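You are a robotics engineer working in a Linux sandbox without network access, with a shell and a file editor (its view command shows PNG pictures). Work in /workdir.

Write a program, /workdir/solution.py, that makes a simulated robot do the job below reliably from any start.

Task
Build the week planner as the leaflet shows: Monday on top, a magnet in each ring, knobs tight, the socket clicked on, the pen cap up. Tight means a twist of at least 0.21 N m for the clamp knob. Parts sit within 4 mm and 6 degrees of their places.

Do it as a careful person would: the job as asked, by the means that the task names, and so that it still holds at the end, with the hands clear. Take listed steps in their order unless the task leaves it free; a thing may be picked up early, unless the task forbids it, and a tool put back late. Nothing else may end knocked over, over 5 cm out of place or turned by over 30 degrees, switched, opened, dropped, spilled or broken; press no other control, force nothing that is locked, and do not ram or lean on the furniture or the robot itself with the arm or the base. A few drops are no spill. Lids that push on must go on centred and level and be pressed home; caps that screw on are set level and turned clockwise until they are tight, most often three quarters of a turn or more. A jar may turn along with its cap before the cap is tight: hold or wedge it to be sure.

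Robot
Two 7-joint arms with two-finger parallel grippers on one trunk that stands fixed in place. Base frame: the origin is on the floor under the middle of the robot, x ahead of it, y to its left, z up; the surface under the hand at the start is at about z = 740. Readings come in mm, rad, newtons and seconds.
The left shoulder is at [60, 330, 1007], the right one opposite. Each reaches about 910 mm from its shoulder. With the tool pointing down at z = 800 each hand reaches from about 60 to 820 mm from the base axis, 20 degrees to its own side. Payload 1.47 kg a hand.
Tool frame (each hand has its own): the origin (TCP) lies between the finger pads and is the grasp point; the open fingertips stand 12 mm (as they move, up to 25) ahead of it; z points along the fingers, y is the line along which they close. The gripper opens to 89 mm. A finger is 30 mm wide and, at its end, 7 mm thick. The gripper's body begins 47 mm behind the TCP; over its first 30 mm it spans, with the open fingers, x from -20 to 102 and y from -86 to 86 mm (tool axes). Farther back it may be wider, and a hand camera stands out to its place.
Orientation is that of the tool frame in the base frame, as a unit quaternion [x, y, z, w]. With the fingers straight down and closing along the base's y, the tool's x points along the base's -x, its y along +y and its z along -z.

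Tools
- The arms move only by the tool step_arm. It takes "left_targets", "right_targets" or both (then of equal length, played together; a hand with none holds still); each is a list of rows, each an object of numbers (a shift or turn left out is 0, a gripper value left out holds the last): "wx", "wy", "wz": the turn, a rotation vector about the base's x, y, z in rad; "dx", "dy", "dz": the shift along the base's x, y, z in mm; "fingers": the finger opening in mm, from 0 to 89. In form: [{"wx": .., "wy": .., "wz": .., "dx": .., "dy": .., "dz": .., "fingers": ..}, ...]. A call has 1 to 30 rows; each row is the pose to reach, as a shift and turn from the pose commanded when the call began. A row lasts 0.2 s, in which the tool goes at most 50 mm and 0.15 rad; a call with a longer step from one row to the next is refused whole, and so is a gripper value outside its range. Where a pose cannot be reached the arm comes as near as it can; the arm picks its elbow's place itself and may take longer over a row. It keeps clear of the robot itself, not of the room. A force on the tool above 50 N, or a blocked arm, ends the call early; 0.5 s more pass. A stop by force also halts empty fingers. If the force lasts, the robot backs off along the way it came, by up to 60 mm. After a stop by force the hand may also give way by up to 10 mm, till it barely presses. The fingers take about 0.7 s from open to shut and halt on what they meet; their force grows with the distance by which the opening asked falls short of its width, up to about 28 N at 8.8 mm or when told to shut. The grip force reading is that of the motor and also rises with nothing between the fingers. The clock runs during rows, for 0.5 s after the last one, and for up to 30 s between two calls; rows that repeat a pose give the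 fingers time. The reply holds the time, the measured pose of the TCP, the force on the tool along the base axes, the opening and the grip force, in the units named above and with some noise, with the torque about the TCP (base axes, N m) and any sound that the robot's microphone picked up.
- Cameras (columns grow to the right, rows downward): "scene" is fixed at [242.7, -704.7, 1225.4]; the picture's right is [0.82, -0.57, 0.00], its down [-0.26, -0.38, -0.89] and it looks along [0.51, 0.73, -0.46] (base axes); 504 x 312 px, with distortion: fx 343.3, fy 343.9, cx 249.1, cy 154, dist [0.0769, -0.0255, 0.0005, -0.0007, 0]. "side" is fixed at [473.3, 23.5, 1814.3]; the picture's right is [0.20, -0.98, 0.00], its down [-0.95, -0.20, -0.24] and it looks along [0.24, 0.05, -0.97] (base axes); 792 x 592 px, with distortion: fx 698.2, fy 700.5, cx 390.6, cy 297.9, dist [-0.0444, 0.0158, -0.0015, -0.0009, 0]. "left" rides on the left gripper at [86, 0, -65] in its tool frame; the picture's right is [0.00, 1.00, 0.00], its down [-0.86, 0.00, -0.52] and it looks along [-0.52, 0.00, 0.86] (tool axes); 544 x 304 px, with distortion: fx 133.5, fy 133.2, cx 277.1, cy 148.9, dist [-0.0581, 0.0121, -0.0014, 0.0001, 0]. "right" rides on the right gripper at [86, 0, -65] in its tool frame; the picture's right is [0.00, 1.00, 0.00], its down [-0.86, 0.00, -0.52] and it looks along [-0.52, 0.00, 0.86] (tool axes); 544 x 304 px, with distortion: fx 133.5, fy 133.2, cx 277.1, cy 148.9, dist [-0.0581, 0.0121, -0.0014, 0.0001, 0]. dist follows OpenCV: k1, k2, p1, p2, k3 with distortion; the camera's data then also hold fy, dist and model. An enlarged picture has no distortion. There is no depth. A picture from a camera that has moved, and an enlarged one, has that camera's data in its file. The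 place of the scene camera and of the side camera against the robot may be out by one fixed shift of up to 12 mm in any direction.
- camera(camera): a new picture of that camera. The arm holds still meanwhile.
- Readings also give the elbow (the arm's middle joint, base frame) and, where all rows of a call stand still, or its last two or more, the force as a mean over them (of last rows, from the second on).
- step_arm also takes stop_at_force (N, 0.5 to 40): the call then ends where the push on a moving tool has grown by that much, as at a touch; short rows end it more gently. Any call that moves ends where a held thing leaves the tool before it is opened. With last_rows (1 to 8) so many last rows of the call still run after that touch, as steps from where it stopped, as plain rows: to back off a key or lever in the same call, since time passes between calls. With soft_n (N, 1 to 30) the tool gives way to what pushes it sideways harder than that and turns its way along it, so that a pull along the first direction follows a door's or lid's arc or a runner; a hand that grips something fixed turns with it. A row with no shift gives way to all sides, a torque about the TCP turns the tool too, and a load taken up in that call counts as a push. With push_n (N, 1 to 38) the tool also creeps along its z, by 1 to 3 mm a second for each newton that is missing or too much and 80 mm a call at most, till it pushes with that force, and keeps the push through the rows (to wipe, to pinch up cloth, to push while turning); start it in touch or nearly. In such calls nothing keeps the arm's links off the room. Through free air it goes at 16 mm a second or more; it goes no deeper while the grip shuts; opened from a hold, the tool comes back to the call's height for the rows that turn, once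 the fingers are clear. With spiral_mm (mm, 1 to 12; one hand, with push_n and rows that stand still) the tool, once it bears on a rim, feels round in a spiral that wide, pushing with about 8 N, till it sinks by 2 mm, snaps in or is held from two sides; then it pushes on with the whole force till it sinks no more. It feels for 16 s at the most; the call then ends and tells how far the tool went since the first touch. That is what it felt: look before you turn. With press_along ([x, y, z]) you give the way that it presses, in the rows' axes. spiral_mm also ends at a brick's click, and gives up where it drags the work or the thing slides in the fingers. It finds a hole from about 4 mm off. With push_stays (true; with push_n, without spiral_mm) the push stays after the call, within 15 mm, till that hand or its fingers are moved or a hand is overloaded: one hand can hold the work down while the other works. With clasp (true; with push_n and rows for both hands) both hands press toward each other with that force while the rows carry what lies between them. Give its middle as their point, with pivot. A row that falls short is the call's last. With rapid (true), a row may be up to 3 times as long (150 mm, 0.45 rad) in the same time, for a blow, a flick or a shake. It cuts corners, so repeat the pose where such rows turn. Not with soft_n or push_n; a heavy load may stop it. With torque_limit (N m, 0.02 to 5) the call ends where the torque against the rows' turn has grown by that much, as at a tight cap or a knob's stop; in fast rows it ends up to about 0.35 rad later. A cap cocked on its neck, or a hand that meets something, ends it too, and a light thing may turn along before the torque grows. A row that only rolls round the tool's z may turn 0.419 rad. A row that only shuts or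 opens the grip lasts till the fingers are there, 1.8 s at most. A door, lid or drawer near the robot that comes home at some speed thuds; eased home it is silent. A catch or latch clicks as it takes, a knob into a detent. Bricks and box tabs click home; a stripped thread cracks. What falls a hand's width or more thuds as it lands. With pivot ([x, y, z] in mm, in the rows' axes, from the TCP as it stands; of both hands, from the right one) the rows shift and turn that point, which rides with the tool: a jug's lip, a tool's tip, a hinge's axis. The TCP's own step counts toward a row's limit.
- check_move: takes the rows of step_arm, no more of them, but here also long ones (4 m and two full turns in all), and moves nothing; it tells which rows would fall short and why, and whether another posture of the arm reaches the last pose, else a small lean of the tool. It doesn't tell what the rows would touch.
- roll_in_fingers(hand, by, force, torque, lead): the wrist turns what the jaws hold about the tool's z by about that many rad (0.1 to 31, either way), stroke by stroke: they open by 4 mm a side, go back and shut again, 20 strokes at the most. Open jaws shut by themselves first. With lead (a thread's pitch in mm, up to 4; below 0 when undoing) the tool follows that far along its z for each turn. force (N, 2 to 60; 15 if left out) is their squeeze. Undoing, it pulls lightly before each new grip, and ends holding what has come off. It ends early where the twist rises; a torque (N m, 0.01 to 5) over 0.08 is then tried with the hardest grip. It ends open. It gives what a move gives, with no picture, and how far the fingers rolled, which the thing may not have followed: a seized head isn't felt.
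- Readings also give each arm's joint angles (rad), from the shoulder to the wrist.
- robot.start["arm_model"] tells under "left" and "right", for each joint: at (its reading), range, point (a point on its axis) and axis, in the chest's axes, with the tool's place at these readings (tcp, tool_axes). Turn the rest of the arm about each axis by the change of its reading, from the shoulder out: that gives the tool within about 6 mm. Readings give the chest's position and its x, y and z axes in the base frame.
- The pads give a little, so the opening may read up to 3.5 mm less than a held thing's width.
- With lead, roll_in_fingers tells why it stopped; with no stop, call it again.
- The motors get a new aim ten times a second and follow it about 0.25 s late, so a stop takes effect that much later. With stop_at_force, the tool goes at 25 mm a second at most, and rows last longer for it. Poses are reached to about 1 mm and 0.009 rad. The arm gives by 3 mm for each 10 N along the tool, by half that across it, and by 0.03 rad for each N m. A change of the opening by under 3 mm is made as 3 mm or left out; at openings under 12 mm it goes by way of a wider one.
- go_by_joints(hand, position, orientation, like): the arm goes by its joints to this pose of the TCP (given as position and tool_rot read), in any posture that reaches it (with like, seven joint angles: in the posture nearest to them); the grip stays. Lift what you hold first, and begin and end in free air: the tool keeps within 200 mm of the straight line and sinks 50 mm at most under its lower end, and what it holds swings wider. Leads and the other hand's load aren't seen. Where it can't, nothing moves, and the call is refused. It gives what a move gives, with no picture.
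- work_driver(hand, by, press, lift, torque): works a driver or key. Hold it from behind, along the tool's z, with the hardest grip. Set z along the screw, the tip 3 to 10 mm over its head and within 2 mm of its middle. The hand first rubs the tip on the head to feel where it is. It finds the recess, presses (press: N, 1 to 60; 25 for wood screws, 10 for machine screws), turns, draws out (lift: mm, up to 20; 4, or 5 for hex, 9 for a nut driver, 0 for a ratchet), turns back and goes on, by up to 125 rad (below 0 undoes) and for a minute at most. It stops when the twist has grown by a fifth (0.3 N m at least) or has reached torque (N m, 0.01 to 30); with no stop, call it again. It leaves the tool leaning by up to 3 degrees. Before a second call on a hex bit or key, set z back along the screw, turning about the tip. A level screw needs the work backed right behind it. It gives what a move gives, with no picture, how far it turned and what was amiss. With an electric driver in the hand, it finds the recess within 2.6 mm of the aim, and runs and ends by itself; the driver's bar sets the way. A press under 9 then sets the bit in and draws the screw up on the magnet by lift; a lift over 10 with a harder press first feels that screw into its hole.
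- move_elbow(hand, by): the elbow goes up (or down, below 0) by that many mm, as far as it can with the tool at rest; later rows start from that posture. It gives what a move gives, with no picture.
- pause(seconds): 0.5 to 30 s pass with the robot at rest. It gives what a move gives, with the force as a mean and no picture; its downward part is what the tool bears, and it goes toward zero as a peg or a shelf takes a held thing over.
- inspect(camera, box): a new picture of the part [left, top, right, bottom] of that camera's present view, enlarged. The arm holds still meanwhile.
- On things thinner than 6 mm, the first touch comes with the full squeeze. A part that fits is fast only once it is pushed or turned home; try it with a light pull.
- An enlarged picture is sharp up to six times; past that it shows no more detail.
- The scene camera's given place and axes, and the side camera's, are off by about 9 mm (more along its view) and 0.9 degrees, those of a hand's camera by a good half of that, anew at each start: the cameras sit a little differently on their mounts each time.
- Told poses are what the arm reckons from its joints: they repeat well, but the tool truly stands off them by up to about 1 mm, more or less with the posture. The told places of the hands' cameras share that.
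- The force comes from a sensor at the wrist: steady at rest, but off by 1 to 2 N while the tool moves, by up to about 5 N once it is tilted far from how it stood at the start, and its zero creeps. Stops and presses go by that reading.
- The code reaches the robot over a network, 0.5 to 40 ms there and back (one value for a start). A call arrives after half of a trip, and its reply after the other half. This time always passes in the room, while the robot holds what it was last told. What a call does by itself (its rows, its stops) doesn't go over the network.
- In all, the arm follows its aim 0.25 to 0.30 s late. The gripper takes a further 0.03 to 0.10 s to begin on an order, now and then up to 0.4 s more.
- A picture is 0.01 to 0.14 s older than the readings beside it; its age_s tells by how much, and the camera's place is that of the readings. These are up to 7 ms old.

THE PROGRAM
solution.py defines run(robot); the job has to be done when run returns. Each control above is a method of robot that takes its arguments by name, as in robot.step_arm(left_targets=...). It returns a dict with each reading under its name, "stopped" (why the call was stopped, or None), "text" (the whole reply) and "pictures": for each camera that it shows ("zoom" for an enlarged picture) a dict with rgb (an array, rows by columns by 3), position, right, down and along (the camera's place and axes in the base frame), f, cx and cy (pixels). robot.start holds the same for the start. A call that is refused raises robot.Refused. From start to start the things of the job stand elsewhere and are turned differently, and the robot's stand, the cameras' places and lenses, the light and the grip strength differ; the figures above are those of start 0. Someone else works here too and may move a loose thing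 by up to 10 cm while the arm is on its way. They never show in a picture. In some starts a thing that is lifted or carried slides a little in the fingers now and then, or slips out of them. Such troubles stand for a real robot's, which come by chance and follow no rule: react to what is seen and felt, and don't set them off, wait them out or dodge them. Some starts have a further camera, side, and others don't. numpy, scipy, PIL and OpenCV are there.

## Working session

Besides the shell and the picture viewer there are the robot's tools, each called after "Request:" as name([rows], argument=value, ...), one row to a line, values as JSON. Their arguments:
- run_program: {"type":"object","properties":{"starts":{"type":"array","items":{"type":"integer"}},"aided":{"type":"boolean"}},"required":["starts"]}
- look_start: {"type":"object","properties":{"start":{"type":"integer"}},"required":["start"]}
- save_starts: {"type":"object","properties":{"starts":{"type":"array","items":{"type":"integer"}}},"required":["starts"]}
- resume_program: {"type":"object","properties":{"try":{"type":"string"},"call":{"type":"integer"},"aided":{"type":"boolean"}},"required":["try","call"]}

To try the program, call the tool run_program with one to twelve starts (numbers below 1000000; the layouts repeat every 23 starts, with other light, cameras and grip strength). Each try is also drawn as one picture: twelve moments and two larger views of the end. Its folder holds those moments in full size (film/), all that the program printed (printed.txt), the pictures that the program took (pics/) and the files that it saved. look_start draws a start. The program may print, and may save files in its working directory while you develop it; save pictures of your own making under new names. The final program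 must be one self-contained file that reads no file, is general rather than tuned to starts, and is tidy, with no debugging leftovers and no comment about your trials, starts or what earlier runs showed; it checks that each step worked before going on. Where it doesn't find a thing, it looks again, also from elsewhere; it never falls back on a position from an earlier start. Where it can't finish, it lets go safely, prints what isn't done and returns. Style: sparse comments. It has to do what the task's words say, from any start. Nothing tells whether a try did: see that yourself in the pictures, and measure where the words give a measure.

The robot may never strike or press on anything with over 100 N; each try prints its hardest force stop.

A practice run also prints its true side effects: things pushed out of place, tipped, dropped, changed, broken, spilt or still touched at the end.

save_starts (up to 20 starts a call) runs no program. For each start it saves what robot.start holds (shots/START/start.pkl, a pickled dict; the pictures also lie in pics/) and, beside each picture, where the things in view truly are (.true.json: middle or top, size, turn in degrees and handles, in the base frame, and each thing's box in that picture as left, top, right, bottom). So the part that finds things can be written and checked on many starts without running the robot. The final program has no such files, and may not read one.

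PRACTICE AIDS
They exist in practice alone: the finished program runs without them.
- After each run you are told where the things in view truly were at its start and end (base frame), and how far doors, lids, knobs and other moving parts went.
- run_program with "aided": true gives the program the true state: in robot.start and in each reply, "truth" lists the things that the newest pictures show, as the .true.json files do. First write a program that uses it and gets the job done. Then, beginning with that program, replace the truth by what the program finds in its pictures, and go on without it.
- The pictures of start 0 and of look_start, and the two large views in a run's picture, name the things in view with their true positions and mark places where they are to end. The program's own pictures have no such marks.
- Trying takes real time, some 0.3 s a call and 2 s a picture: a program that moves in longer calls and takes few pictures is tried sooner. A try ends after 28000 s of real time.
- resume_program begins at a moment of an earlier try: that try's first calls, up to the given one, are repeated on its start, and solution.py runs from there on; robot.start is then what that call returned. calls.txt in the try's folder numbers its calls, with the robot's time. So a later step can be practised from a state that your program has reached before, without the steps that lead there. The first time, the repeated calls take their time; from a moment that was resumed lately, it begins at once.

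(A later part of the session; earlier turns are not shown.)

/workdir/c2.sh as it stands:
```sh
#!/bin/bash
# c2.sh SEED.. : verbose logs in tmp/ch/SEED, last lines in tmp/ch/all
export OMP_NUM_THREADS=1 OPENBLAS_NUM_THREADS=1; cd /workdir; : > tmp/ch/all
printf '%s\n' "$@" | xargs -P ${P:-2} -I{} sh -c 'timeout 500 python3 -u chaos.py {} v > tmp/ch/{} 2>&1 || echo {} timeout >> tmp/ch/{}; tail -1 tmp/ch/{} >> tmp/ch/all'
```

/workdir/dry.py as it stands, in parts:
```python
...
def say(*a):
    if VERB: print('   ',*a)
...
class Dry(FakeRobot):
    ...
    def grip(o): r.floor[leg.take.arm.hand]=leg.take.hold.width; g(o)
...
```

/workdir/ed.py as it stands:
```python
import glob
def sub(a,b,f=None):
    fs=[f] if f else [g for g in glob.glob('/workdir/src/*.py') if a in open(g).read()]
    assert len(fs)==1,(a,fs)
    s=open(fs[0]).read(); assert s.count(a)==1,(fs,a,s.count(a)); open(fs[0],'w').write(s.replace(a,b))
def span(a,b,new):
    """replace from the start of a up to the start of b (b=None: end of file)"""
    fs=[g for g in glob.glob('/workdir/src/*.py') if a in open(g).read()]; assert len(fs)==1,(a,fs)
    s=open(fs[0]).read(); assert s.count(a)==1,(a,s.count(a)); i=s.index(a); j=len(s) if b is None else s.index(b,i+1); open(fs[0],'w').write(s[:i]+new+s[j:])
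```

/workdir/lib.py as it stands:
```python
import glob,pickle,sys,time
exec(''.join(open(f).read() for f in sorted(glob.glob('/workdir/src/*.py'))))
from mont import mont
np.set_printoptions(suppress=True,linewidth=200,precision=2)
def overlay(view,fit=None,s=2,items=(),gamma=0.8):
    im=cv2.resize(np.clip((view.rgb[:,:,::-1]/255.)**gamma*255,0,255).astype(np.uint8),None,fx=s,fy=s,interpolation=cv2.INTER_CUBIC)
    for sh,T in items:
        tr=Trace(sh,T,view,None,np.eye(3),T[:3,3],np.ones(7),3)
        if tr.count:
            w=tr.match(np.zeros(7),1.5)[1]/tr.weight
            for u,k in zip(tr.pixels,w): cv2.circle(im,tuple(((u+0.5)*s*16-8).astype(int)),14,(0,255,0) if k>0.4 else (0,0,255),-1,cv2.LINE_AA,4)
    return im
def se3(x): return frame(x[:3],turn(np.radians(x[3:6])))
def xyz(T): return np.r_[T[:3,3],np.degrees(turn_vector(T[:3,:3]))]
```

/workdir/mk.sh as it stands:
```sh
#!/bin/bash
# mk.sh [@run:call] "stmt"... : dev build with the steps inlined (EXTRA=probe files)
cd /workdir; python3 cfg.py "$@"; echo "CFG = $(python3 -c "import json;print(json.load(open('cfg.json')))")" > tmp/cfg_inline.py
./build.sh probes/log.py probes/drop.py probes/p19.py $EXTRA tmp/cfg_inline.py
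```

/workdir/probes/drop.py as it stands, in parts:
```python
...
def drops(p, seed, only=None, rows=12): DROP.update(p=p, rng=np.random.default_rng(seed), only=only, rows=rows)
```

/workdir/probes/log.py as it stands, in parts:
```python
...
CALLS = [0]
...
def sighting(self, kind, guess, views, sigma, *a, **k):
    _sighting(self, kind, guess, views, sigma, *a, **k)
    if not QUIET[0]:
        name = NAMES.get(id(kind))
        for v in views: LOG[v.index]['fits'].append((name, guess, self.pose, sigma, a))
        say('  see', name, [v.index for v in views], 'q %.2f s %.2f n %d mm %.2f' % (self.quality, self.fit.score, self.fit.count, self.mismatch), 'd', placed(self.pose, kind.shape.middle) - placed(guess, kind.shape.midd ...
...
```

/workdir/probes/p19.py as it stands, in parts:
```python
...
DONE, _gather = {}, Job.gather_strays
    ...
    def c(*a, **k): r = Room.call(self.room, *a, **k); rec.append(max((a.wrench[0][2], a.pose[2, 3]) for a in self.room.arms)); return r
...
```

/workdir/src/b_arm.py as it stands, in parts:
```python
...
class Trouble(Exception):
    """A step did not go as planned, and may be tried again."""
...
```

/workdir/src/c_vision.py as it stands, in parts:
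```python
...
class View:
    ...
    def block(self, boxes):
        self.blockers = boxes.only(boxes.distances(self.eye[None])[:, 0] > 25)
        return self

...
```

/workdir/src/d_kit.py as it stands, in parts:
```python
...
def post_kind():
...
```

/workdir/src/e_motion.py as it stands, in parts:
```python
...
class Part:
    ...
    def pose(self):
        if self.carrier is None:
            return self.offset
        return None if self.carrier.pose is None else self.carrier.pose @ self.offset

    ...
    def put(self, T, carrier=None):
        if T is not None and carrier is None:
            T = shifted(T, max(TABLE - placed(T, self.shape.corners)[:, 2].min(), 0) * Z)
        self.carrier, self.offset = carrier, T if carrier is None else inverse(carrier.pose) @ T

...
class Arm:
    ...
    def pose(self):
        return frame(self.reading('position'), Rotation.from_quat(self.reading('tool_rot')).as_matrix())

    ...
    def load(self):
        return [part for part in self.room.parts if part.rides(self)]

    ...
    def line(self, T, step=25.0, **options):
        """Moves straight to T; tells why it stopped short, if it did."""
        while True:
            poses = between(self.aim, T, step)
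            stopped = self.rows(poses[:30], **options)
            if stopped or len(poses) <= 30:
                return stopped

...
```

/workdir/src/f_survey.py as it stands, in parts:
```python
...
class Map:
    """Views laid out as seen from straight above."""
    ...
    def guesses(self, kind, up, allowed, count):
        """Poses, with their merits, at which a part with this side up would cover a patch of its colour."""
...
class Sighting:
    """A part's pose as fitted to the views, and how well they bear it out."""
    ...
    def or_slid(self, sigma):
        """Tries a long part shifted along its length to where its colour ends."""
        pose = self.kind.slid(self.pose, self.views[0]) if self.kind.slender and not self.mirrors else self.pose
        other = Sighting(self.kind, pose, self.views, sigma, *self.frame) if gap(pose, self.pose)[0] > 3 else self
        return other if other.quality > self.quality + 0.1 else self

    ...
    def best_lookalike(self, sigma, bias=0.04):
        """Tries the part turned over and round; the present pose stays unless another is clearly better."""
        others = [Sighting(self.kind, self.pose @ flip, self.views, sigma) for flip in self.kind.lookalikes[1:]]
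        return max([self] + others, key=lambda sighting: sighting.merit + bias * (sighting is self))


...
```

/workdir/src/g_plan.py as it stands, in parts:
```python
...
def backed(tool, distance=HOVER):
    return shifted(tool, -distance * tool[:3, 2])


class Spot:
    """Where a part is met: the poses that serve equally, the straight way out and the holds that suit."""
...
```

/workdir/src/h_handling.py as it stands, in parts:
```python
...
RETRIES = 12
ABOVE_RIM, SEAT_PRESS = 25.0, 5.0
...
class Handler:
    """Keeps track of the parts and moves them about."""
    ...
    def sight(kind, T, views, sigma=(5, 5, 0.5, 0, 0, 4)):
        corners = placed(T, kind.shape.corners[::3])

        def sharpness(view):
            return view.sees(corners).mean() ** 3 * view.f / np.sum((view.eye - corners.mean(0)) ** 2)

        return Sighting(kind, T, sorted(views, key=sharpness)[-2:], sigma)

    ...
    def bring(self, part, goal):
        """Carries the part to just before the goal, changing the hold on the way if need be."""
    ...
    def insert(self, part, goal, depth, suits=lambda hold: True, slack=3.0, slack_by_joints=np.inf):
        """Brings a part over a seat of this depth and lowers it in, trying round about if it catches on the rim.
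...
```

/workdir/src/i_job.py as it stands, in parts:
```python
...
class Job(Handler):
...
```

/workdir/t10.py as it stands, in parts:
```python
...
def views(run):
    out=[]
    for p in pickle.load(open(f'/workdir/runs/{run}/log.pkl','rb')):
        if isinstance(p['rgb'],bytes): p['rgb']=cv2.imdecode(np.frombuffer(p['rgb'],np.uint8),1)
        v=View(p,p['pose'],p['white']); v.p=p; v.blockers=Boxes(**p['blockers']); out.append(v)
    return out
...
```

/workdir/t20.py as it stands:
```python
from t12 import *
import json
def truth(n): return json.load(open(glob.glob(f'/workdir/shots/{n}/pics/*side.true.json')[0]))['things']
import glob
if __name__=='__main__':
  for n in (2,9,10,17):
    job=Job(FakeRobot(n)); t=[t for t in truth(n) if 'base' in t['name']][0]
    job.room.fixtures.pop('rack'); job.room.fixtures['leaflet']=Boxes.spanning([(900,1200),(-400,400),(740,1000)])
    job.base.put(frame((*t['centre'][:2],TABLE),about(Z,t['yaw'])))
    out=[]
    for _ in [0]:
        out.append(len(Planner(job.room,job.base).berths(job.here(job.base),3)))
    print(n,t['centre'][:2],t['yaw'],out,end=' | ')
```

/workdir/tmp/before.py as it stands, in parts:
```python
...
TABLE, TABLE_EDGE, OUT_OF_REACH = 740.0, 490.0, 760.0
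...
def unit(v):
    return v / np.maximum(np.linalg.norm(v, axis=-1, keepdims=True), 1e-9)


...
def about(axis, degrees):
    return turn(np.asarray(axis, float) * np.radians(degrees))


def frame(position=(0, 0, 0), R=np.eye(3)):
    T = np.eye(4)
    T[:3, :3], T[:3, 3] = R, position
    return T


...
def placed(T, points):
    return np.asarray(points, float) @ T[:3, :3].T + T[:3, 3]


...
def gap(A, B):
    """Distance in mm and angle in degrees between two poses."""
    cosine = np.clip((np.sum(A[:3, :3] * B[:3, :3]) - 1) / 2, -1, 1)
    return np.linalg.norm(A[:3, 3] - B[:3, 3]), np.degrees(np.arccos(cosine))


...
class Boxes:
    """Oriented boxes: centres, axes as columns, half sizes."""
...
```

```bash
cd /workdir && grep -h "^\[[0-9]*\] found\|EXAMINE post" runs/081_start7018/dev.txt runs/081_start7020/dev.txt | cut -c1-150 | head -12; sed -n '/    def identify/,/    def look_at/p' src/h_handling.py
```

```text
[34] found 8 13 66.7 base [717  74 761]; head [ 643 -275  751]; post [ 635 -171  751]; post [ 668 -123  751]; Frid [715 363 759]; Thur [568 368 755]; 
[163] found 40 45 20.9 base [680  81 761]
[652] found 106 111 26.2 Mond [698  91 755]
[988] found 159 164 16.1 magn [ 781 -302  750]
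[1074] found 177 182 16.2 magn [616 -28 750]
[32] found 8 13 58.9 base [692  46 761]; head [ 705 -267  750]; post [ 604 -216  751]; post [ 649 -153  751]; Frid [782 384 755]; Thur [547 320 755]; 
[119] EXAMINE post True [ 617. -217.  751.] up [-0.01 -1.   -0.  ] moved [ 32. 180.] q [0.51] [36, 37, 38] true[ 0.3 -0.2 -0.1] y-94 t90 mm 0.07 28s
[119] found 30 35 29.8 post [ 617 -217  751]
    def identify(self, former, views):
        """Looks for the lost among some parts, given with their former poses; tells whether all were found."""
        parts, chart = list(former), Map(views)
        ground = np.stack(np.broadcast_arrays(chart.XS[:, None], chart.YS, TABLE + 1), -1)
        behind = self.room.fixtures['leaflet'].distances(ground.reshape(-1, 3)).min(0, initial=99) < 5
        allowed = ~behind.reshape(ground.shape[:2]) & (ground[..., 0] > self.edge) & (np.abs(ground[..., 1]) < 700)
        for kind in dict.fromkeys(part.kind for part in parts if part.pose is None):
            alike = [part for part in self.room.parts if part.kind is kind]
            guesses = [guess for up in kind.ups for guess in chart.guesses(kind, up, allowed, len(alike) + 2)]
            sightings = [(merit, self.sight(kind, self.supported(kind, T), views)) for merit, T in guesses]
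            for merit, sighting in sorted(sightings, key=lambda s: -s[0] / 2 - s[1].quality):
                part, least = next((part for part in alike if part.pose is None), None), 0.35 if self.surveys else 0.53
                if part and merit / 2 + sighting.quality > least and self.vacant(kind, sighting.pose):
                    likely = frame(R=about(Z, -90)) if former[part] is None else former[part]
                    pose = min((sighting.pose @ flip for flip in kind.lookalikes), key=lambda T: gap(T, likely)[1])
                    sigma = (4, 4, 0.3, 0, 0, 2)
                    part.put(Sighting(kind, pose, sighting.views, sigma).best_lookalike(sigma).pose)
                    if self.surveys and (part is self.handled or not part.is_at(likely, 6)):
                        self.examine(part)
        return all(part.pose is not None for part in parts)

    def vacant(self, kind, T):
        """Tells whether a part could be at T; once things have fallen, it may lie on others, or across its like."""
        boxes, long = kind.shape.boxes.at(T), T[:3, :3] @ kind.long
        for other in self.room.parts:
            if other.pose is not None and other.boxes.clearance(boxes) < -5:
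                across = kind.slender and other.kind.slender and abs(long @ other.pose[:3, :3] @ other.kind.long) < 0.97
                if not self.surveys or other.kind.colour == kind.colour and not across:
                    return False
        return self.room.fixtures['leaflet'].clearance(boxes) > -8

    def examine(self, part):
        """Measures a part that may have fallen anyhow in three close views, and forgets it if they do not show it."""
        kind, guess, views = part.kind, part.pose, []
        margin, shade = 80 if kind.slender else 35, 0.9 if kind.colour == 'light' else 0.4
        arm = self.room.left if part.centre[1] > self.room.parts[0].centre[1] else self.room.right
        self.make_way(arm.other, part.centre)
        for line in unit(np.array([(1, 1, -1.3), (1, 0, -3), (1, -1, -1.3)])):
            with contextlib.suppress(Trouble):
                self.watch(arm, placed(guess, kind.inner), 2 * line, [part], dips=(45, 70))
                views.append(self.view_of(arm, part, margin, shade))
        if views:
            sighting = fallen_sighting(kind, guess, views, self.edge + 3, self.room.random, self.supported)
            rest = self.supported(kind, kind.settled(sighting.pose))
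            pose = rest if close_to(rest, sighting.pose, 5.5, 2) else sighting.pose
            part.put(None)
            part.put(pose if sighting.quality > 0.3 and self.vacant(kind, pose) else None)

    def supported(self, kind, T):
        """A pose on the table, raised if the part lies in the rack, on the base or in its cradle."""
        foot, base = np.r_[placed(T, kind.shape.middle)[:2], TABLE - 1.5], self.room.parts[0]
        floors = [(self.room.fixtures['rack'], RACK_FLOOR), (self.room.fixtures['cradle'], CRADLE_FLOOR)]
        if base.pose is not None and not kind.slender:
            floors += [(base.boxes, height) for height in (POCKET_FLOOR, PLATE_TOP, RIDGE_TOP)]
        heights = [height for boxes, height in floors if boxes.distances(foot[None] + height * Z).min(initial=9) < 0.1]
        return shifted(T, max([0 if self.surveys else kind.cradle, *heights]) * Z)

    @staticmethod
    def sight(kind, T, views, sigma=(5, 5, 0.5, 0, 0, 4)):
        corners = placed(T, kind.shape.corners[::3])

        def sharpness(view):
            return view.sees(corners).mean() ** 3 * view.f / np.sum((view.eye - corners.mean(0)) ** 2)

        return Sighting(kind, T, sorted(views, key=sharpness)[-2:], sigma)

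    def make_way(self, arm, point):
        """Sends an idle arm off to its own side if it is near the point."""
        if not arm.load and (arm.body().distances(point[None]).min() < 210 or arm.pose[1, 3] * arm.side < 200):
            self.park(arm)

    def park(self, arm):
        places = ((430, 520, 270, 20), (480, 480, 320, 45), (520, 440, 300, 70))
        if not any(arm.reach(frame((x, y * arm.side, TABLE + z), tool_axes(0, pitch))) for x, y, z, pitch in places):
            raise Trouble(f'the {arm.hand} arm cannot get out of the way')

    def view_of(self, arm, part, margin=12, shade=0.4):
        view = arm.picture(grown(part, part.pose, margin))
        view.shade = shade
        return view.block(Boxes.join([view.blockers, self.room.clutter([part])]))

    def look_at(self, arm, part):
```

```bash
cd /workdir && cat > t79.py <<'E'
from t10 import *
kind=post_kind()
for run in ('081_start7018','081_start7020'):
    V=views(run)[8:14]; seen=[]
    for v in V:
        for name,g,T,s,a in v.p['fits']:
            if name=='post' and s==(4,4,0.3,0,0,2) and not any(T is U or np.allclose(T,U) for U in seen): seen.append(T)
    out=[]
    for T in seen:
        W=[v for v in V if any(np.allclose(f[2],T) for f in v.p['fits'])]
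        S=Sighting(kind,T,W,(1,1,.3,0,0,.5)); c=placed(S.pose,kind.shape.middle)
        out.append((round(c[1]/30),-S.merit,'%s dir %+.0f q %.2f mm %.2f/%d'%(c[:2].round(),S.pose[0,2],S.quality,S.mismatch,S.marks)))
    out.sort(); last=None;n=0
    for k,m,t in out:
        n=n+1 if k==last else 0; last=k
        if n<12 and n%1==0 and (n<5): print(run[-4:],t)
    print(sorted({t[:20] for k,m,t in out}))
E
python3 t79.py
```

```text
[]
[]
```

```bash
cd /workdir && cat > t79.py <<'E'
from t10 import *
kind=post_kind()
def words(S): return '%s dir %+.0f q %.2f mm %.2f/%d'%(placed(S.pose,kind.shape.middle)[:2].round(),S.pose[0,2],S.quality,S.mismatch,S.marks)
for run in sys.argv[1:]:
    V=views(run)[8:14]; chart=Map(V)
    allowed=(chart.XS[:,None]>490)&(chart.XS[:,None]<900)&(chart.YS<-80)&(chart.YS>-260)
    G=[g for up in kind.ups for g in chart.guesses(kind,up,allowed,2)]
    for merit,T in G:
        s=Handler.sight(kind,T,V); print(run[-4:],'guess',placed(T,kind.shape.middle)[:2].round(),words(s))
        pose=min((s.pose@f for f in kind.lookalikes),key=lambda T:gap(T,frame(R=about(Z,-90)))[1]); sigma=(4,4,.3,0,0,2)
        s=Sighting(kind,pose,s.views,sigma); print('  start',words(s))
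        for o in sorted((Sighting(kind,s.pose@f,s.views,sigma) for f in kind.lookalikes),key=lambda o:-o.merit)[:3]: print('     ',words(o))
        for sh in (-34,-17,17,34):
            for f in kind.lookalikes[:2]:
                o=max((Sighting(kind,s.pose@f@r@frame(sh*Z),s.views,sigma) for r in kind.lookalikes[0:8:4]),key=lambda o:o.merit); print('       ',sh,words(o))
E
export OMP_NUM_THREADS=1; python3 t79.py 081_start7018 > tmp/o1 & python3 t79.py 081_start7020 >tmp/o2; wait; cat tmp/o1 tmp/o2
```

```text
7018 guess [ 634. -170.] [ 635. -171.] dir +1 q 0.08 mm 1.00/2
  start [ 635. -171.] dir +1 q 0.00 mm 0.00/2
      [ 601. -168.] dir -1 q 0.09 mm 0.00/1
      [ 635. -167.] dir +1 q 0.04 mm 0.00/2
      [ 631. -171.] dir -1 q 0.04 mm 0.00/2
        -34 [ 601. -170.] dir +1 q 0.09 mm 1.00/1
        -34 [ 668. -178.] dir -1 q 0.02 mm 0.50/4
        -17 [ 635. -170.] dir +1 q 0.21 mm 0.00/2
        -17 [ 651. -177.] dir -1 q 0.03 mm 0.50/4
        17 [ 651. -158.] dir +1 q 0.02 mm 0.57/7
        17 [ 627. -172.] dir -1 q 0.05 mm 0.30/3
        34 [ 664. -178.] dir +1 q 0.02 mm 0.67/6
        34 [ 601. -170.] dir -1 q 0.11 mm 0.30/0
7018 guess [ 668. -124.] [ 668. -116.] dir +1 q 0.09 mm 0.30/0
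  start [ 668. -116.] dir -1 q 0.01 mm 0.00/2
      [ 669. -123.] dir +1 q 0.46 mm 0.30/0
      [ 669. -123.] dir +1 q 0.44 mm 0.30/0
      [ 669. -123.] dir +1 q 0.34 mm 0.30/0
        -34 [ 702. -117.] dir -1 q 0.00 mm 0.67/3
        -34 [ 635. -125.] dir +1 q 0.15 mm 0.30/0
        -17 [ 686. -120.] dir -1 q 0.02 mm 0.00/2
        -17 [ 652. -124.] dir +1 q 0.38 mm 0.30/0
        17 [ 651. -124.] dir -1 q 0.09 mm 0.00/2
        17 [ 685. -122.] dir +1 q 0.28 mm 0.67/6
        34 [ 635. -125.] dir -1 q 0.28 mm 0.30/0
        34 [ 703. -116.] dir +1 q 0.00 mm 0.67/6
7020 guess [ 604. -216.] [ 616. -216.] dir +1 q 0.20 mm 0.50/4
  start [ 611. -216.] dir -1 q 0.21 mm 0.25/3
      [ 616. -216.] dir +1 q 0.41 mm 0.00/3
      [ 611. -216.] dir -1 q 0.26 mm 0.00/2
      [ 611. -216.] dir -1 q 0.22 mm 0.00/2
        -34 [ 643. -218.] dir -1 q 0.10 mm 0.50/4
        -34 [ 584. -215.] dir +1 q 0.11 mm 0.00/1
        -17 [ 627. -217.] dir -1 q 0.15 mm 0.39/4
        -17 [ 584. -215.] dir +1 q 0.12 mm 0.00/2
        17 [ 584. -214.] dir -1 q 0.61 mm 1.00/2
        17 [ 616. -216.] dir +1 q 0.40 mm 0.00/4
        34 [ 583. -214.] dir -1 q 0.36 mm 1.00/1
        34 [ 644. -218.] dir +1 q 0.18 mm 0.67/6
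7020 guess [ 650. -152.] [ 651. -152.] dir +1 q 0.06 mm 0.30/0
  start [ 652. -153.] dir +1 q 0.04 mm 0.30/0
      [ 652. -153.] dir -1 q 0.10 mm 0.00/2
      [ 651. -157.] dir -1 q 0.02 mm 0.00/2
      [ 651. -157.] dir -1 q 0.02 mm 0.00/2
        -34 [ 617. -149.] dir +1 q 0.04 mm 0.30/0
        -34 [ 686. -150.] dir -1 q 0.01 mm 0.50/4
        -17 [ 634. -152.] dir +1 q 0.05 mm 0.30/0
        -17 [ 669. -152.] dir -1 q 0.06 mm 0.00/2
        17 [ 670. -151.] dir +1 q 0.06 mm 0.67/6
        17 [ 636. -153.] dir -1 q 0.05 mm 0.00/2
        34 [ 685. -150.] dir +1 q 0.00 mm 0.67/6
        34 [ 618. -153.] dir -1 q 0.04 mm 0.30/0
```

```bash
cd /workdir && sed -i "s/V=views(run)\[8:14\]; chart=Map(V)/V=views(run)[8:14]\n    for v in V: v.pose=v.p['pose2']; v.shade=v.p['shade']\n    chart=Map(V); mont([overlay(v,s=1) for v in V],3,'tmp\/m_%s.png'%run[-4:],640)/; s/for sh in (-34,-17,17,34):/for sh in ():/" t79.py; export OMP_NUM_THREADS=1; python3 t79.py 081_start7018 > tmp/o1 & python3 t79.py 081_start7020 >tmp/o2; wait; cat tmp/o1 tmp/o2; sed -n '/    def survey/,/    def identify/p' src/h_handling.py
```

```text
7018 guess [ 634. -170.] [ 635. -171.] dir +1 q 0.08 mm 1.00/2
  start [ 635. -171.] dir +1 q 0.00 mm 0.00/2
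      [ 601. -168.] dir -1 q 0.09 mm 0.00/1
      [ 635. -167.] dir +1 q 0.04 mm 0.00/2
      [ 631. -171.] dir -1 q 0.04 mm 0.00/2
7018 guess [ 668. -124.] [ 668. -116.] dir +1 q 0.09 mm 0.30/0
  start [ 668. -116.] dir -1 q 0.01 mm 0.00/2
      [ 669. -123.] dir +1 q 0.46 mm 0.30/0
      [ 669. -123.] dir +1 q 0.44 mm 0.30/0
      [ 669. -123.] dir +1 q 0.34 mm 0.30/0
7020 guess [ 604. -216.] [ 616. -216.] dir +1 q 0.20 mm 0.50/4
  start [ 611. -216.] dir -1 q 0.21 mm 0.25/3
      [ 616. -216.] dir +1 q 0.41 mm 0.00/3
      [ 611. -216.] dir -1 q 0.26 mm 0.00/2
      [ 611. -216.] dir -1 q 0.22 mm 0.00/2
7020 guess [ 650. -152.] [ 651. -152.] dir +1 q 0.06 mm 0.30/0
  start [ 652. -153.] dir +1 q 0.04 mm 0.30/0
      [ 652. -153.] dir -1 q 0.10 mm 0.00/2
      [ 651. -157.] dir -1 q 0.02 mm 0.00/2
      [ 651. -157.] dir -1 q 0.02 mm 0.00/2
    def survey(self):
        """Finds the loose parts that are not where they were, from further stations if need be."""
        views = self.overview(STATIONS) or self.overview(SPARE_STATIONS)
        if not views:
            raise Trouble('no hand gets a view of the table')
        if self.edge is None:
            chart = Map(views)
            self.edge = chart.table_edge()
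            self.room.fixtures.update(leaflet=chart.leaflet(), rack=chart.rack(self.edge))
        loose = [part for part in self.room.parts if part.carrier is None]
        uppermost = [part for part in loose if part is self.handled or part.pose is None]
        self.find(uppermost, views)
        for view in views:
            view.block(Boxes.join([view.blockers] + [part.boxes for part in uppermost if part.pose is not None]))
        self.find([part for part in loose if part not in uppermost and self.gone(part, views)], views)
        self.surveys += 1

    def find(self, parts, views):
        former = {part: part.pose for part in parts}
        for part in parts:
            part.put(None)
        if parts and not self.identify(former, views):
            self.identify(former, views + self.overview(SPARE_STATIONS))
        for part in parts:
            part.put(former[part] if part.pose is None else part.pose)

    def gone(self, part, views):
        sighting = self.sight(part.kind, part.pose, views)
        return sighting.fit.count > 10 and (sighting.quality < 0.25 or not part.is_at(sighting.pose, 6))

    def identify(self, former, views):
```

View /workdir/tmp/m_7020.png

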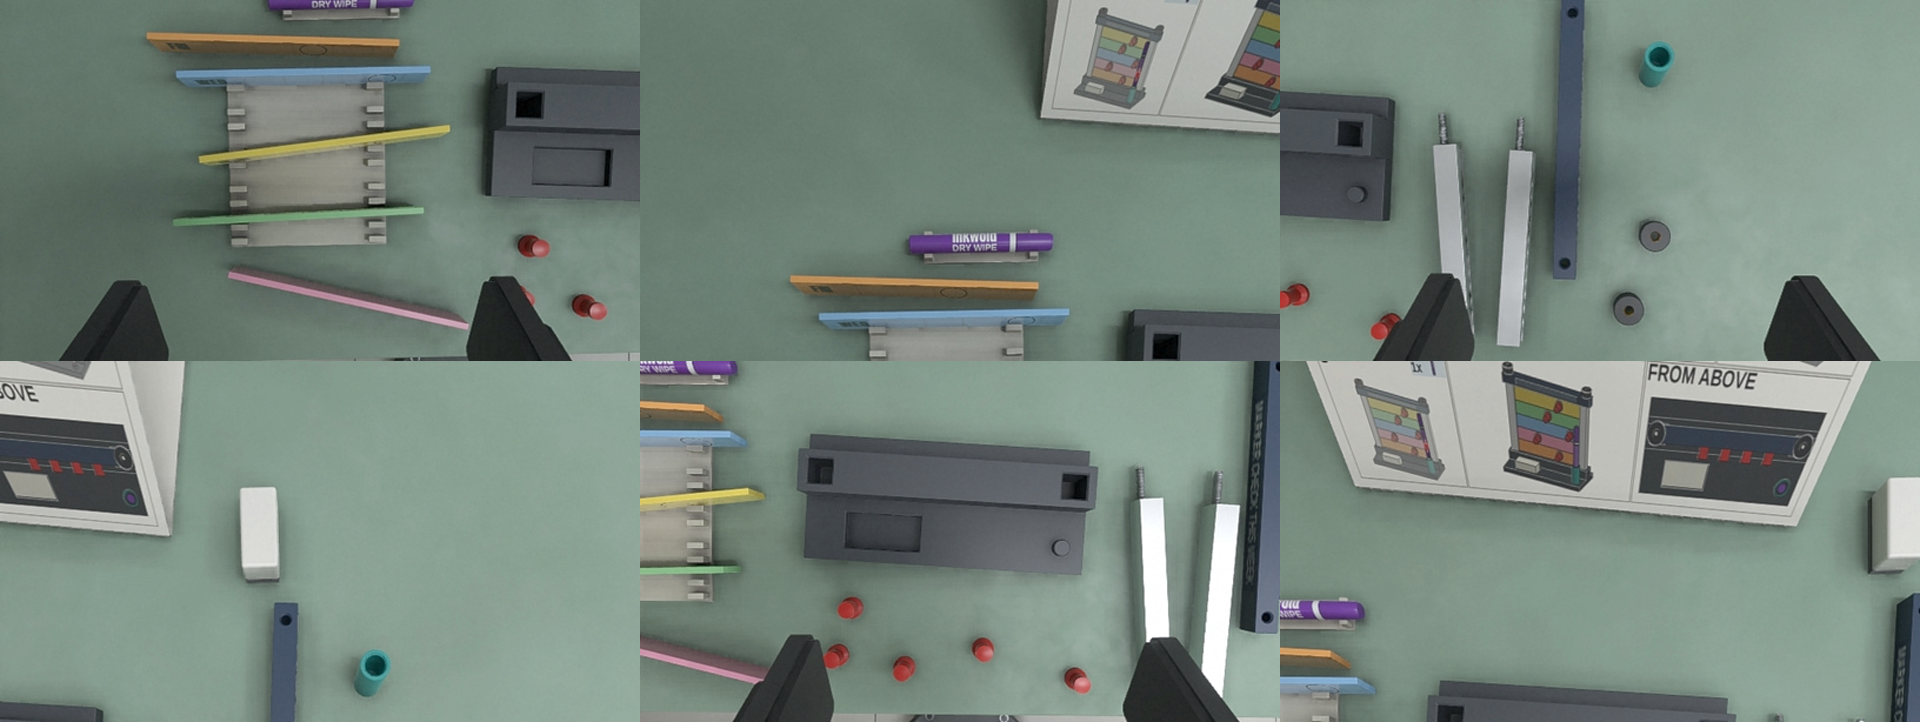

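```bash
cd /workdir && cat > t79.py <<'E'
from t10 import *
import glob,os
kind=post_kind()
def words(S): return '%s dir %+.0f groove %s q %.2f mm %.2f/%d'%(placed(S.pose,kind.shape.middle)[:2].round(),S.pose[0,2],S.pose[1:3,0].round().astype(int),S.quality,S.mismatch,S.marks)
runs=sorted(map(os.path.basename,glob.glob('runs/081_*')+glob.glob('runs/079_*')+glob.glob('runs/076_start4*')))
for run in runs[int(sys.argv[1])::2]:
    V=views(run)[8:14]
    for v in V:
        v.pose=v.p['pose2']; v.shade=v.p['shade']; b=v.p['blockers']; k=b['centres'][:,2]>TABLE+70; v.block(Boxes(**{n:x[k] for n,x in b.items()}))
    chart=Map(V)
    allowed=(chart.XS[:,None]>490)&(chart.XS[:,None]<880)&(chart.YS<-90)&(chart.YS>-255)
    for merit,T in chart.guesses(kind,kind.ups[0],allowed,2):
        s=Handler.sight(kind,T,V)
        pose=min((s.pose@f for f in kind.lookalikes),key=lambda T:gap(T,frame(R=about(Z,-90)))[1]); sigma=(4,4,.3,0,0,2)
        s=Sighting(kind,pose,s.views,sigma); t=s.or_slid(sigma)
        a=s.best_lookalike(sigma); b=a if t is s else t.best_lookalike(sigma)
        if words(a)[:34]!=words(b)[:34] or a.pose[0,2]<0 or a.quality<0.4: print(run[-4:],words(a),'|',words(b),flush=True)
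E
export OMP_NUM_THREADS=1; python3 t79.py 0 > tmp/o1 & python3 t79.py 1 >tmp/o2; wait; cat tmp/o1 tmp/o2
```

```text
4009 [ 666. -227.] dir +1 groove [1 0] q 0.43 mm 0.38/8 | [ 698. -226.] dir +1 groove [-1  0] q 0.45 mm 0.00/8
4018 [ 582. -213.] dir -1 groove [ 0 -1] q 0.59 mm 0.38/4 | [ 582. -213.] dir -1 groove [ 0 -1] q 0.59 mm 0.38/4
4005 [ 658. -126.] dir -1 groove [ 0 -1] q 0.34 mm 0.48/4 | [ 637. -127.] dir +1 groove [-1  0] q 0.44 mm 0.00/6
7015 [ 717. -132.] dir +1 groove [-1  0] q 0.32 mm 0.08/8 | [ 717. -132.] dir +1 groove [-1  0] q 0.32 mm 0.08/8
6003 [ 642. -220.] dir +1 groove [-1  0] q 0.36 mm 0.15/10 | [ 642. -220.] dir +1 groove [-1  0] q 0.36 mm 0.15/10
7018 [ 667. -123.] dir -1 groove [ 0 -1] q 0.18 mm 0.50/4 | [ 623. -125.] dir -1 groove [1 0] q 0.40 mm 0.12/3
7020 [ 604. -216.] dir +1 groove [-1  0] q 0.47 mm 0.03/7 | [ 616. -217.] dir +1 groove [-1  0] q 0.55 mm 0.00/7
7020 [ 650. -153.] dir -1 groove [ 0 -1] q 0.21 mm 0.50/4 | [ 622. -155.] dir +1 groove [-1  0] q 0.32 mm 0.00/3
```

```bash
cd /workdir && cat > tmp/e1.py <<'E'
from ed import *
sub("part.put(Sighting(kind, pose, sighting.views, sigma).best_lookalike(sigma).pose)","part.put(Sighting(kind, pose, sighting.views, sigma).or_slid(sigma).best_lookalike(sigma).pose)")
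E
python3 -c "import sys; sys.path.insert(0,'.'); exec(open('tmp/e1.py').read())"
cat probes/drop.py | cut -c1-250; cat cfg.py | cut -c1-200; sed -n '/^def save/,$p' probes/log.py | cut -c1-240 | head -70
```

```text
DROP = dict(p=0, rng=None, done=[], only=None, armed=None)
_take2 = Handler.take
def take(self, part, leg):
    DROP['armed'] = None
    _take2(self, part, leg)
    if DROP['p'] and DROP['done'].count(part) < 1 and DROP['rng'].uniform() < DROP['p'] and (not DROP['only'] or any(w in part.name for w in DROP['only'])):
        DROP['armed'] = [part, int(DROP['rng'].integers(1, DROP['rows']))]
Handler.take = take
_glide = Arm.glide
def glide(self, path, T):
    if not DROP['armed'] or DROP['armed'][0] not in self.load: return _glide(self, path, T)
    def rows(poses, *a, **k):
        part, n = DROP['armed']
        n = min(n, len(poses) - 1) if gap(poses[-1], T)[0] < 1 else n
        if n >= len(poses): DROP['armed'][1] -= len(poses); return Arm.rows(self, poses, *a, **k)
        poses, w, rs = poses[:n + 3], self.width, []
        for i, P in enumerate(poses):
            rs.append(dict(zip(('dx', 'dy', 'dz', 'wx', 'wy', 'wz'), np.r_[P[:3, 3] - self.aim[:3, 3], turn_vector(P[:3, :3] @ self.aim[:3, :3].T)].round(5).tolist())))
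            if i >= n: rs[-1]['fingers'] = float(min(w + 7, 89))
        at = poses[min(n + 1, len(poses) - 1)] @ part.offset
        self.room.call('step_arm', **{f'{self.hand}_targets': rs}); self.aim = self.pose
        Arm.rows(self, [self.aim] * 3); Arm.rows(self, [self.aim] * 2, max(w - 12, 0))
        DROP['armed'] = None; DROP['done'].append(part)
        say('DROPPED', part.name, placed(at, part.shape.middle).round(), 'up', at[2, :3].round(1), 'width', self.width)
        return 'dropped'
    self.rows = rows
    try: return _glide(self, path, T)
    finally: del self.rows
Arm.glide = glide
def drops(p, seed, only=None, rows=12): DROP.update(p=p, rng=np.random.default_rng(seed), only=only, rows=rows)
import sys, json
a=sys.argv[1:]; res=None
if a[0][0]=='@': r,c=a[0][1:].split(':'); res=[r,int(c)]; a=a[1:]
json.dump(dict(resume=res,steps=a),open('/workdir/cfg.json','w'))
def save():
    for p in LOG: settle(p)
    pickle.dump(LOG, open('log.pkl', 'wb'))
def cube(c, r): return np.array(c) + r * np.array(list(itertools.product((-1, 1), repeat=3)))
def plain(job, v):
    if isinstance(v, Part): return ('@part', job.room.parts.index(v))
    if isinstance(v, Arm): return ('@arm', v.hand)
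    if isinstance(v, Boxes): return ('@boxes', vars(v))
    if isinstance(v, Hold): return ('@hold', vars(v))
    if isinstance(v, dict): return {k: plain(job, x) for k, x in v.items()}
    if isinstance(v, list): return [plain(job, x) for x in v]
    return v
def live(job, v):
    if isinstance(v, tuple) and len(v) == 2 and isinstance(v[0], str) and v[0][0] == '@':
        return job.room.parts[v[1]] if v[0] == '@part' else getattr(job.room, v[1]) if v[0] == '@arm' else Hold(**v[1]) if v[0] == '@hold' else Boxes(**v[1])
    if isinstance(v, dict): return {k: live(job, x) for k, x in v.items()}
    if isinstance(v, list): return [live(job, x) for x in v]
    return v
def state(job):
    drop = ('room', 'robot', 'kind', 'shape', 'chain', 'lens', 'readings', 'arms', 'steps', 'attempt')
    return [(o, {k: v for k, v in vars(o).items() if k not in drop}) for o in [job, job.room, *job.room.arms, *job.room.parts]]
def checkpoint(job, name):
    st = {k: v for k, v in START[0].items() if k != 'truth'}; st['pictures'] = {h: dict(st['pictures'][h], rgb=np.zeros(st['pictures'][h]['rgb'].shape[:2] + (0,))) for h in ('left', 'right')}
    pickle.dump((CALLS[0], st, {k: v for k, v in job.room.readings.items() if k not in ('pictures', 'truth')}, [plain(job, d) for o, d in state(job)]), open(f'ck_{CALLS[0]}.pkl', 'wb'))
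    pass
START, T0 = [None], time.time()
def make_job(robot, resume=None):
    if resume:
        CALLS[0], st, readings, states = pickle.load(open(f'/workdir/runs/{resume[0]}/ck_{resume[1]}.pkl', 'rb'))
        class Shim:
            start = st
            def __getattr__(s, n): return getattr(robot, n)
        job = Job(Shim()); START[0] = st
        job.room.readings.update(readings); job.room.readings.update(robot.start)
        for (o, _), d in zip(state(job), states): vars(o).update(live(job, d))
    else:
        job = Job(robot); START[0] = robot.start
    NAMES.update({id(p.kind): i for i, p in enumerate(job.room.parts)}); NAMES.update({id(p.kind): p.name.split()[-1] if 'strip' not in p.name else p.kind.colour for p in job.room.parts})
    return job
src_run = run
def run(robot):
    try: main(robot)
    except Exception: say('CRASH', ' | '.join(l.strip() for l in traceback.format_exc().split('\n') if '~~' not in l and '^^' not in l)[-700:]); print('crash')
    finally: save()
```

```bash
cd /workdir && cat > probes/p30.py <<'E'
_pen = Job.stand_pen
def stand_pen(self):
    global RETRIES
    if not DONE.get('pen'):
        DONE['pen'] = 1; RETRIES = 4; rng = np.random.default_rng(CALLS[0])
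        if rng.uniform() < GAP[0]:
            R = about(Z, rng.choice([0, 180])) @ about(Y, 90); pen = self.pen
            T = self.base.pose @ frame(np.array([rng.uniform(-100, -70), -12, 50]) - R @ pen.shape.middle, R)
            b = self.bring(pen, Spot([T @ f @ s for s in pen.kind.spins for f in pen.kind.lookalikes], 30 * unit(Z - self.base.pose[:3, 1])))
            b.arm.grip(b.opening); b.arm.line(backed(b.arm.aim)); pen.put(None); say('DROPPED pen in the gap')
            raise Trouble('probe')
        drops(1, CALLS[0], ['pen'], 25)
    return _pen(self)
Job.stand_pen, GAP = stand_pen, [0.35]
E
EXTRA=probes/p30.py ./mk.sh "whole()"; cat > t78.py <<'E'
from dry import *
job=load('081_start7016',1331); pen=job.pen
R=about(Y,90); T=job.base.pose@frame(np.array([-80,-12,50])-R@pen.shape.middle,R)
b=job.bring(pen,Spot([T@f@s for s in pen.kind.spins for f in pen.kind.lookalikes],30*unit(Z-job.base.pose[:3,1]))); print(b.opening,b.arm.pose.round(1))
E
python3 t78.py | tail -5; awk 'length>120' src/*.py; ./c2.sh 903 904; cat tmp/ch/all | tail -2;  EXTRA=probes/p30.py ./mk.sh "whole()"; cp -r src bak/src_18d
```

```text
2793 solution.py
24 [[ -0.   -0.7   0.7 675.3]
 [ -1.    0.   -0.   83.9]
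 [  0.   -0.7  -0.7 828. ]
 [  0.    0.    0.    1. ]]
903 OK 627 97s
904 OK 1388 283s
2793 solution.py
```

```bash
cd /workdir && ls && cat build.sh && diff -r src bak/src_18b | head -150
```

```text
bak
build.sh
c2.sh
cfg.json
cfg.py
chaos.py
core0.py
core1.py
crop.py
d2.sh
dev.py
dims.py
dry.py
dry_hooks.py
e1.py
e10.py
e11.py
e12.py
e13.py
e14.py
e15.py
e16.py
e2.py
e3.py
e4.py
e5.py
e6.py
e7.py
e8.py
e9.py
ed.py
ev.sh
fitbase.py
fitbase2.py
fitfinger.py
kin.py
last.py
last.sh
layouts.pkl
lib.py
mg.sh
mk.sh
mklay.py
mont.py
p2.sh
pics
pics.py
probes
runs
shots
show.py
slides.py
solution.py
sq
src
start0
t1.py
t10.py
t11.py
t12.py
t13.py
t14.py
t15.py
t16.py
t2.py
t20.py
t21.py
t22.py
t23.py
t24.py
t25.py
t3.py
t4.py
t5.py
t6.py
t60.py
t61.py
t62.py
t63.py
t64.py
t65.py
t66.py
t67.py
t68.py
t69.py
t7.py
t70.py
t71.py
t72.py
t73.py
t74.py
t75.py
t76.py
t77.py
t78.py
t79.py
t8.py
t9.py
tmp
#!/bin/bash
# usage: build.sh [extra dev files...]
cd /workdir
cat src/*.py "$@" > solution.py
(cd /workdir/tmp && python3 -c "import runpy; runpy.run_path('/workdir/solution.py')['run']") && wc -l solution.py
diff -r src/d_kit.py bak/src_18b/d_kit.py
262,263c262
<     kind.pinch(Y, 16, [(0, 0, z) for z in (67, 82)], -Z, 180, (4, 2.5, 1))
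<     return kind.pinch(Y, 16, [(0, 0, z) for z in (0, 25, 109, 134)], -Z, 180, (4, 1), 4.0)
---
>     return kind.pinch(Y, 16, [(0, 0, z) for z in (67, 82)], -Z, 180, (4, 2.5, 1))
diff -r src/h_handling.py bak/src_18b/h_handling.py
10c10
< ABOVE_RIM, SEAT_PRESS = 25.0, 5.0
---
> ABOVE_RIM = 25.0
105c105
<                     part.put(Sighting(kind, pose, sighting.views, sigma).or_slid(sigma).best_lookalike(sigma).pose)
---
>                     part.put(Sighting(kind, pose, sighting.views, sigma).best_lookalike(sigma).pose)
410,414c410,411
<     def insert(self, part, goal, depth, suits=lambda hold: True, slack=3.0, slack_by_joints=np.inf):
<         """Brings a part over a seat of this depth and lowers it in, trying round about if it catches on the rim.
< 
<         It is in once it has less than the slack to go, as measured by the cameras and as reckoned by the joints.
<         """
---
>     def insert(self, part, goal, depth, suits=lambda hold: True, press=5.0, slack=3.0):
>         """Brings a part over a seat of this depth and lowers it in, trying round about if it catches on the rim."""
419c416
<             held, lowered = part.offset, arm.body().at(frame(-spot.lift))
---
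>             lowered = arm.body().at(frame(-spot.lift))
426,427c423
<                 left = self.lower(part, shifted(goal, across * aside + along * np.cross(aside, Z)), depth)
<                 if left < slack and (arm.pose @ held - goal)[2, 3] < slack_by_joints:
---
>                 if self.lower(part, shifted(goal, across * aside + along * np.cross(aside, Z)), depth, press) < slack:
437c433
<     def lower(part, goal, depth):
---
>     def lower(part, goal, depth, press):
444c440
<             stopped = arm.line(shifted(tool, height * up), 4, stop_at_force=SEAT_PRESS + 3)
---
>             stopped = arm.line(shifted(tool, height * up), 4, stop_at_force=press + 3)
452c448
<             elif stopped or push > SEAT_PRESS:
---
>             elif stopped or push > press:
diff -r src/i_job.py bak/src_18b/i_job.py
154c154
<         berth = self.insert(knob, goal, depth, lambda hold: hold.tool[2, 2] < -0.999, depth - 3.5, depth - 2.7)
---
>         berth = self.insert(knob, goal, depth, lambda hold: hold.tool[2, 2] < -0.999, slack=depth - 3.5)
273c273
<         arm.line(shifted(seat @ inverse(magnet.offset), 7 * out - 0.6 * Z), 8, stop_at_force=3)
---
>         arm.line(shifted(seat @ inverse(magnet.offset), 7 * out), 8, stop_at_force=3)
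```

```bash
cd /workdir && ./build.sh && cp solution.py bak/solution_082.py && grep -n -i -E "truth|open\(|imwrite|pickle|debug|probe|DROPPED|TROUBLE " solution.py | head; grep -n "print(" solution.py
```

```text
2502 solution.py
2498:        print('The week planner is built.')
2500:        print(f'Stopped, as {reason}. Not done: ' + ', '.join(name for name, *_ in steps) + '.')
```

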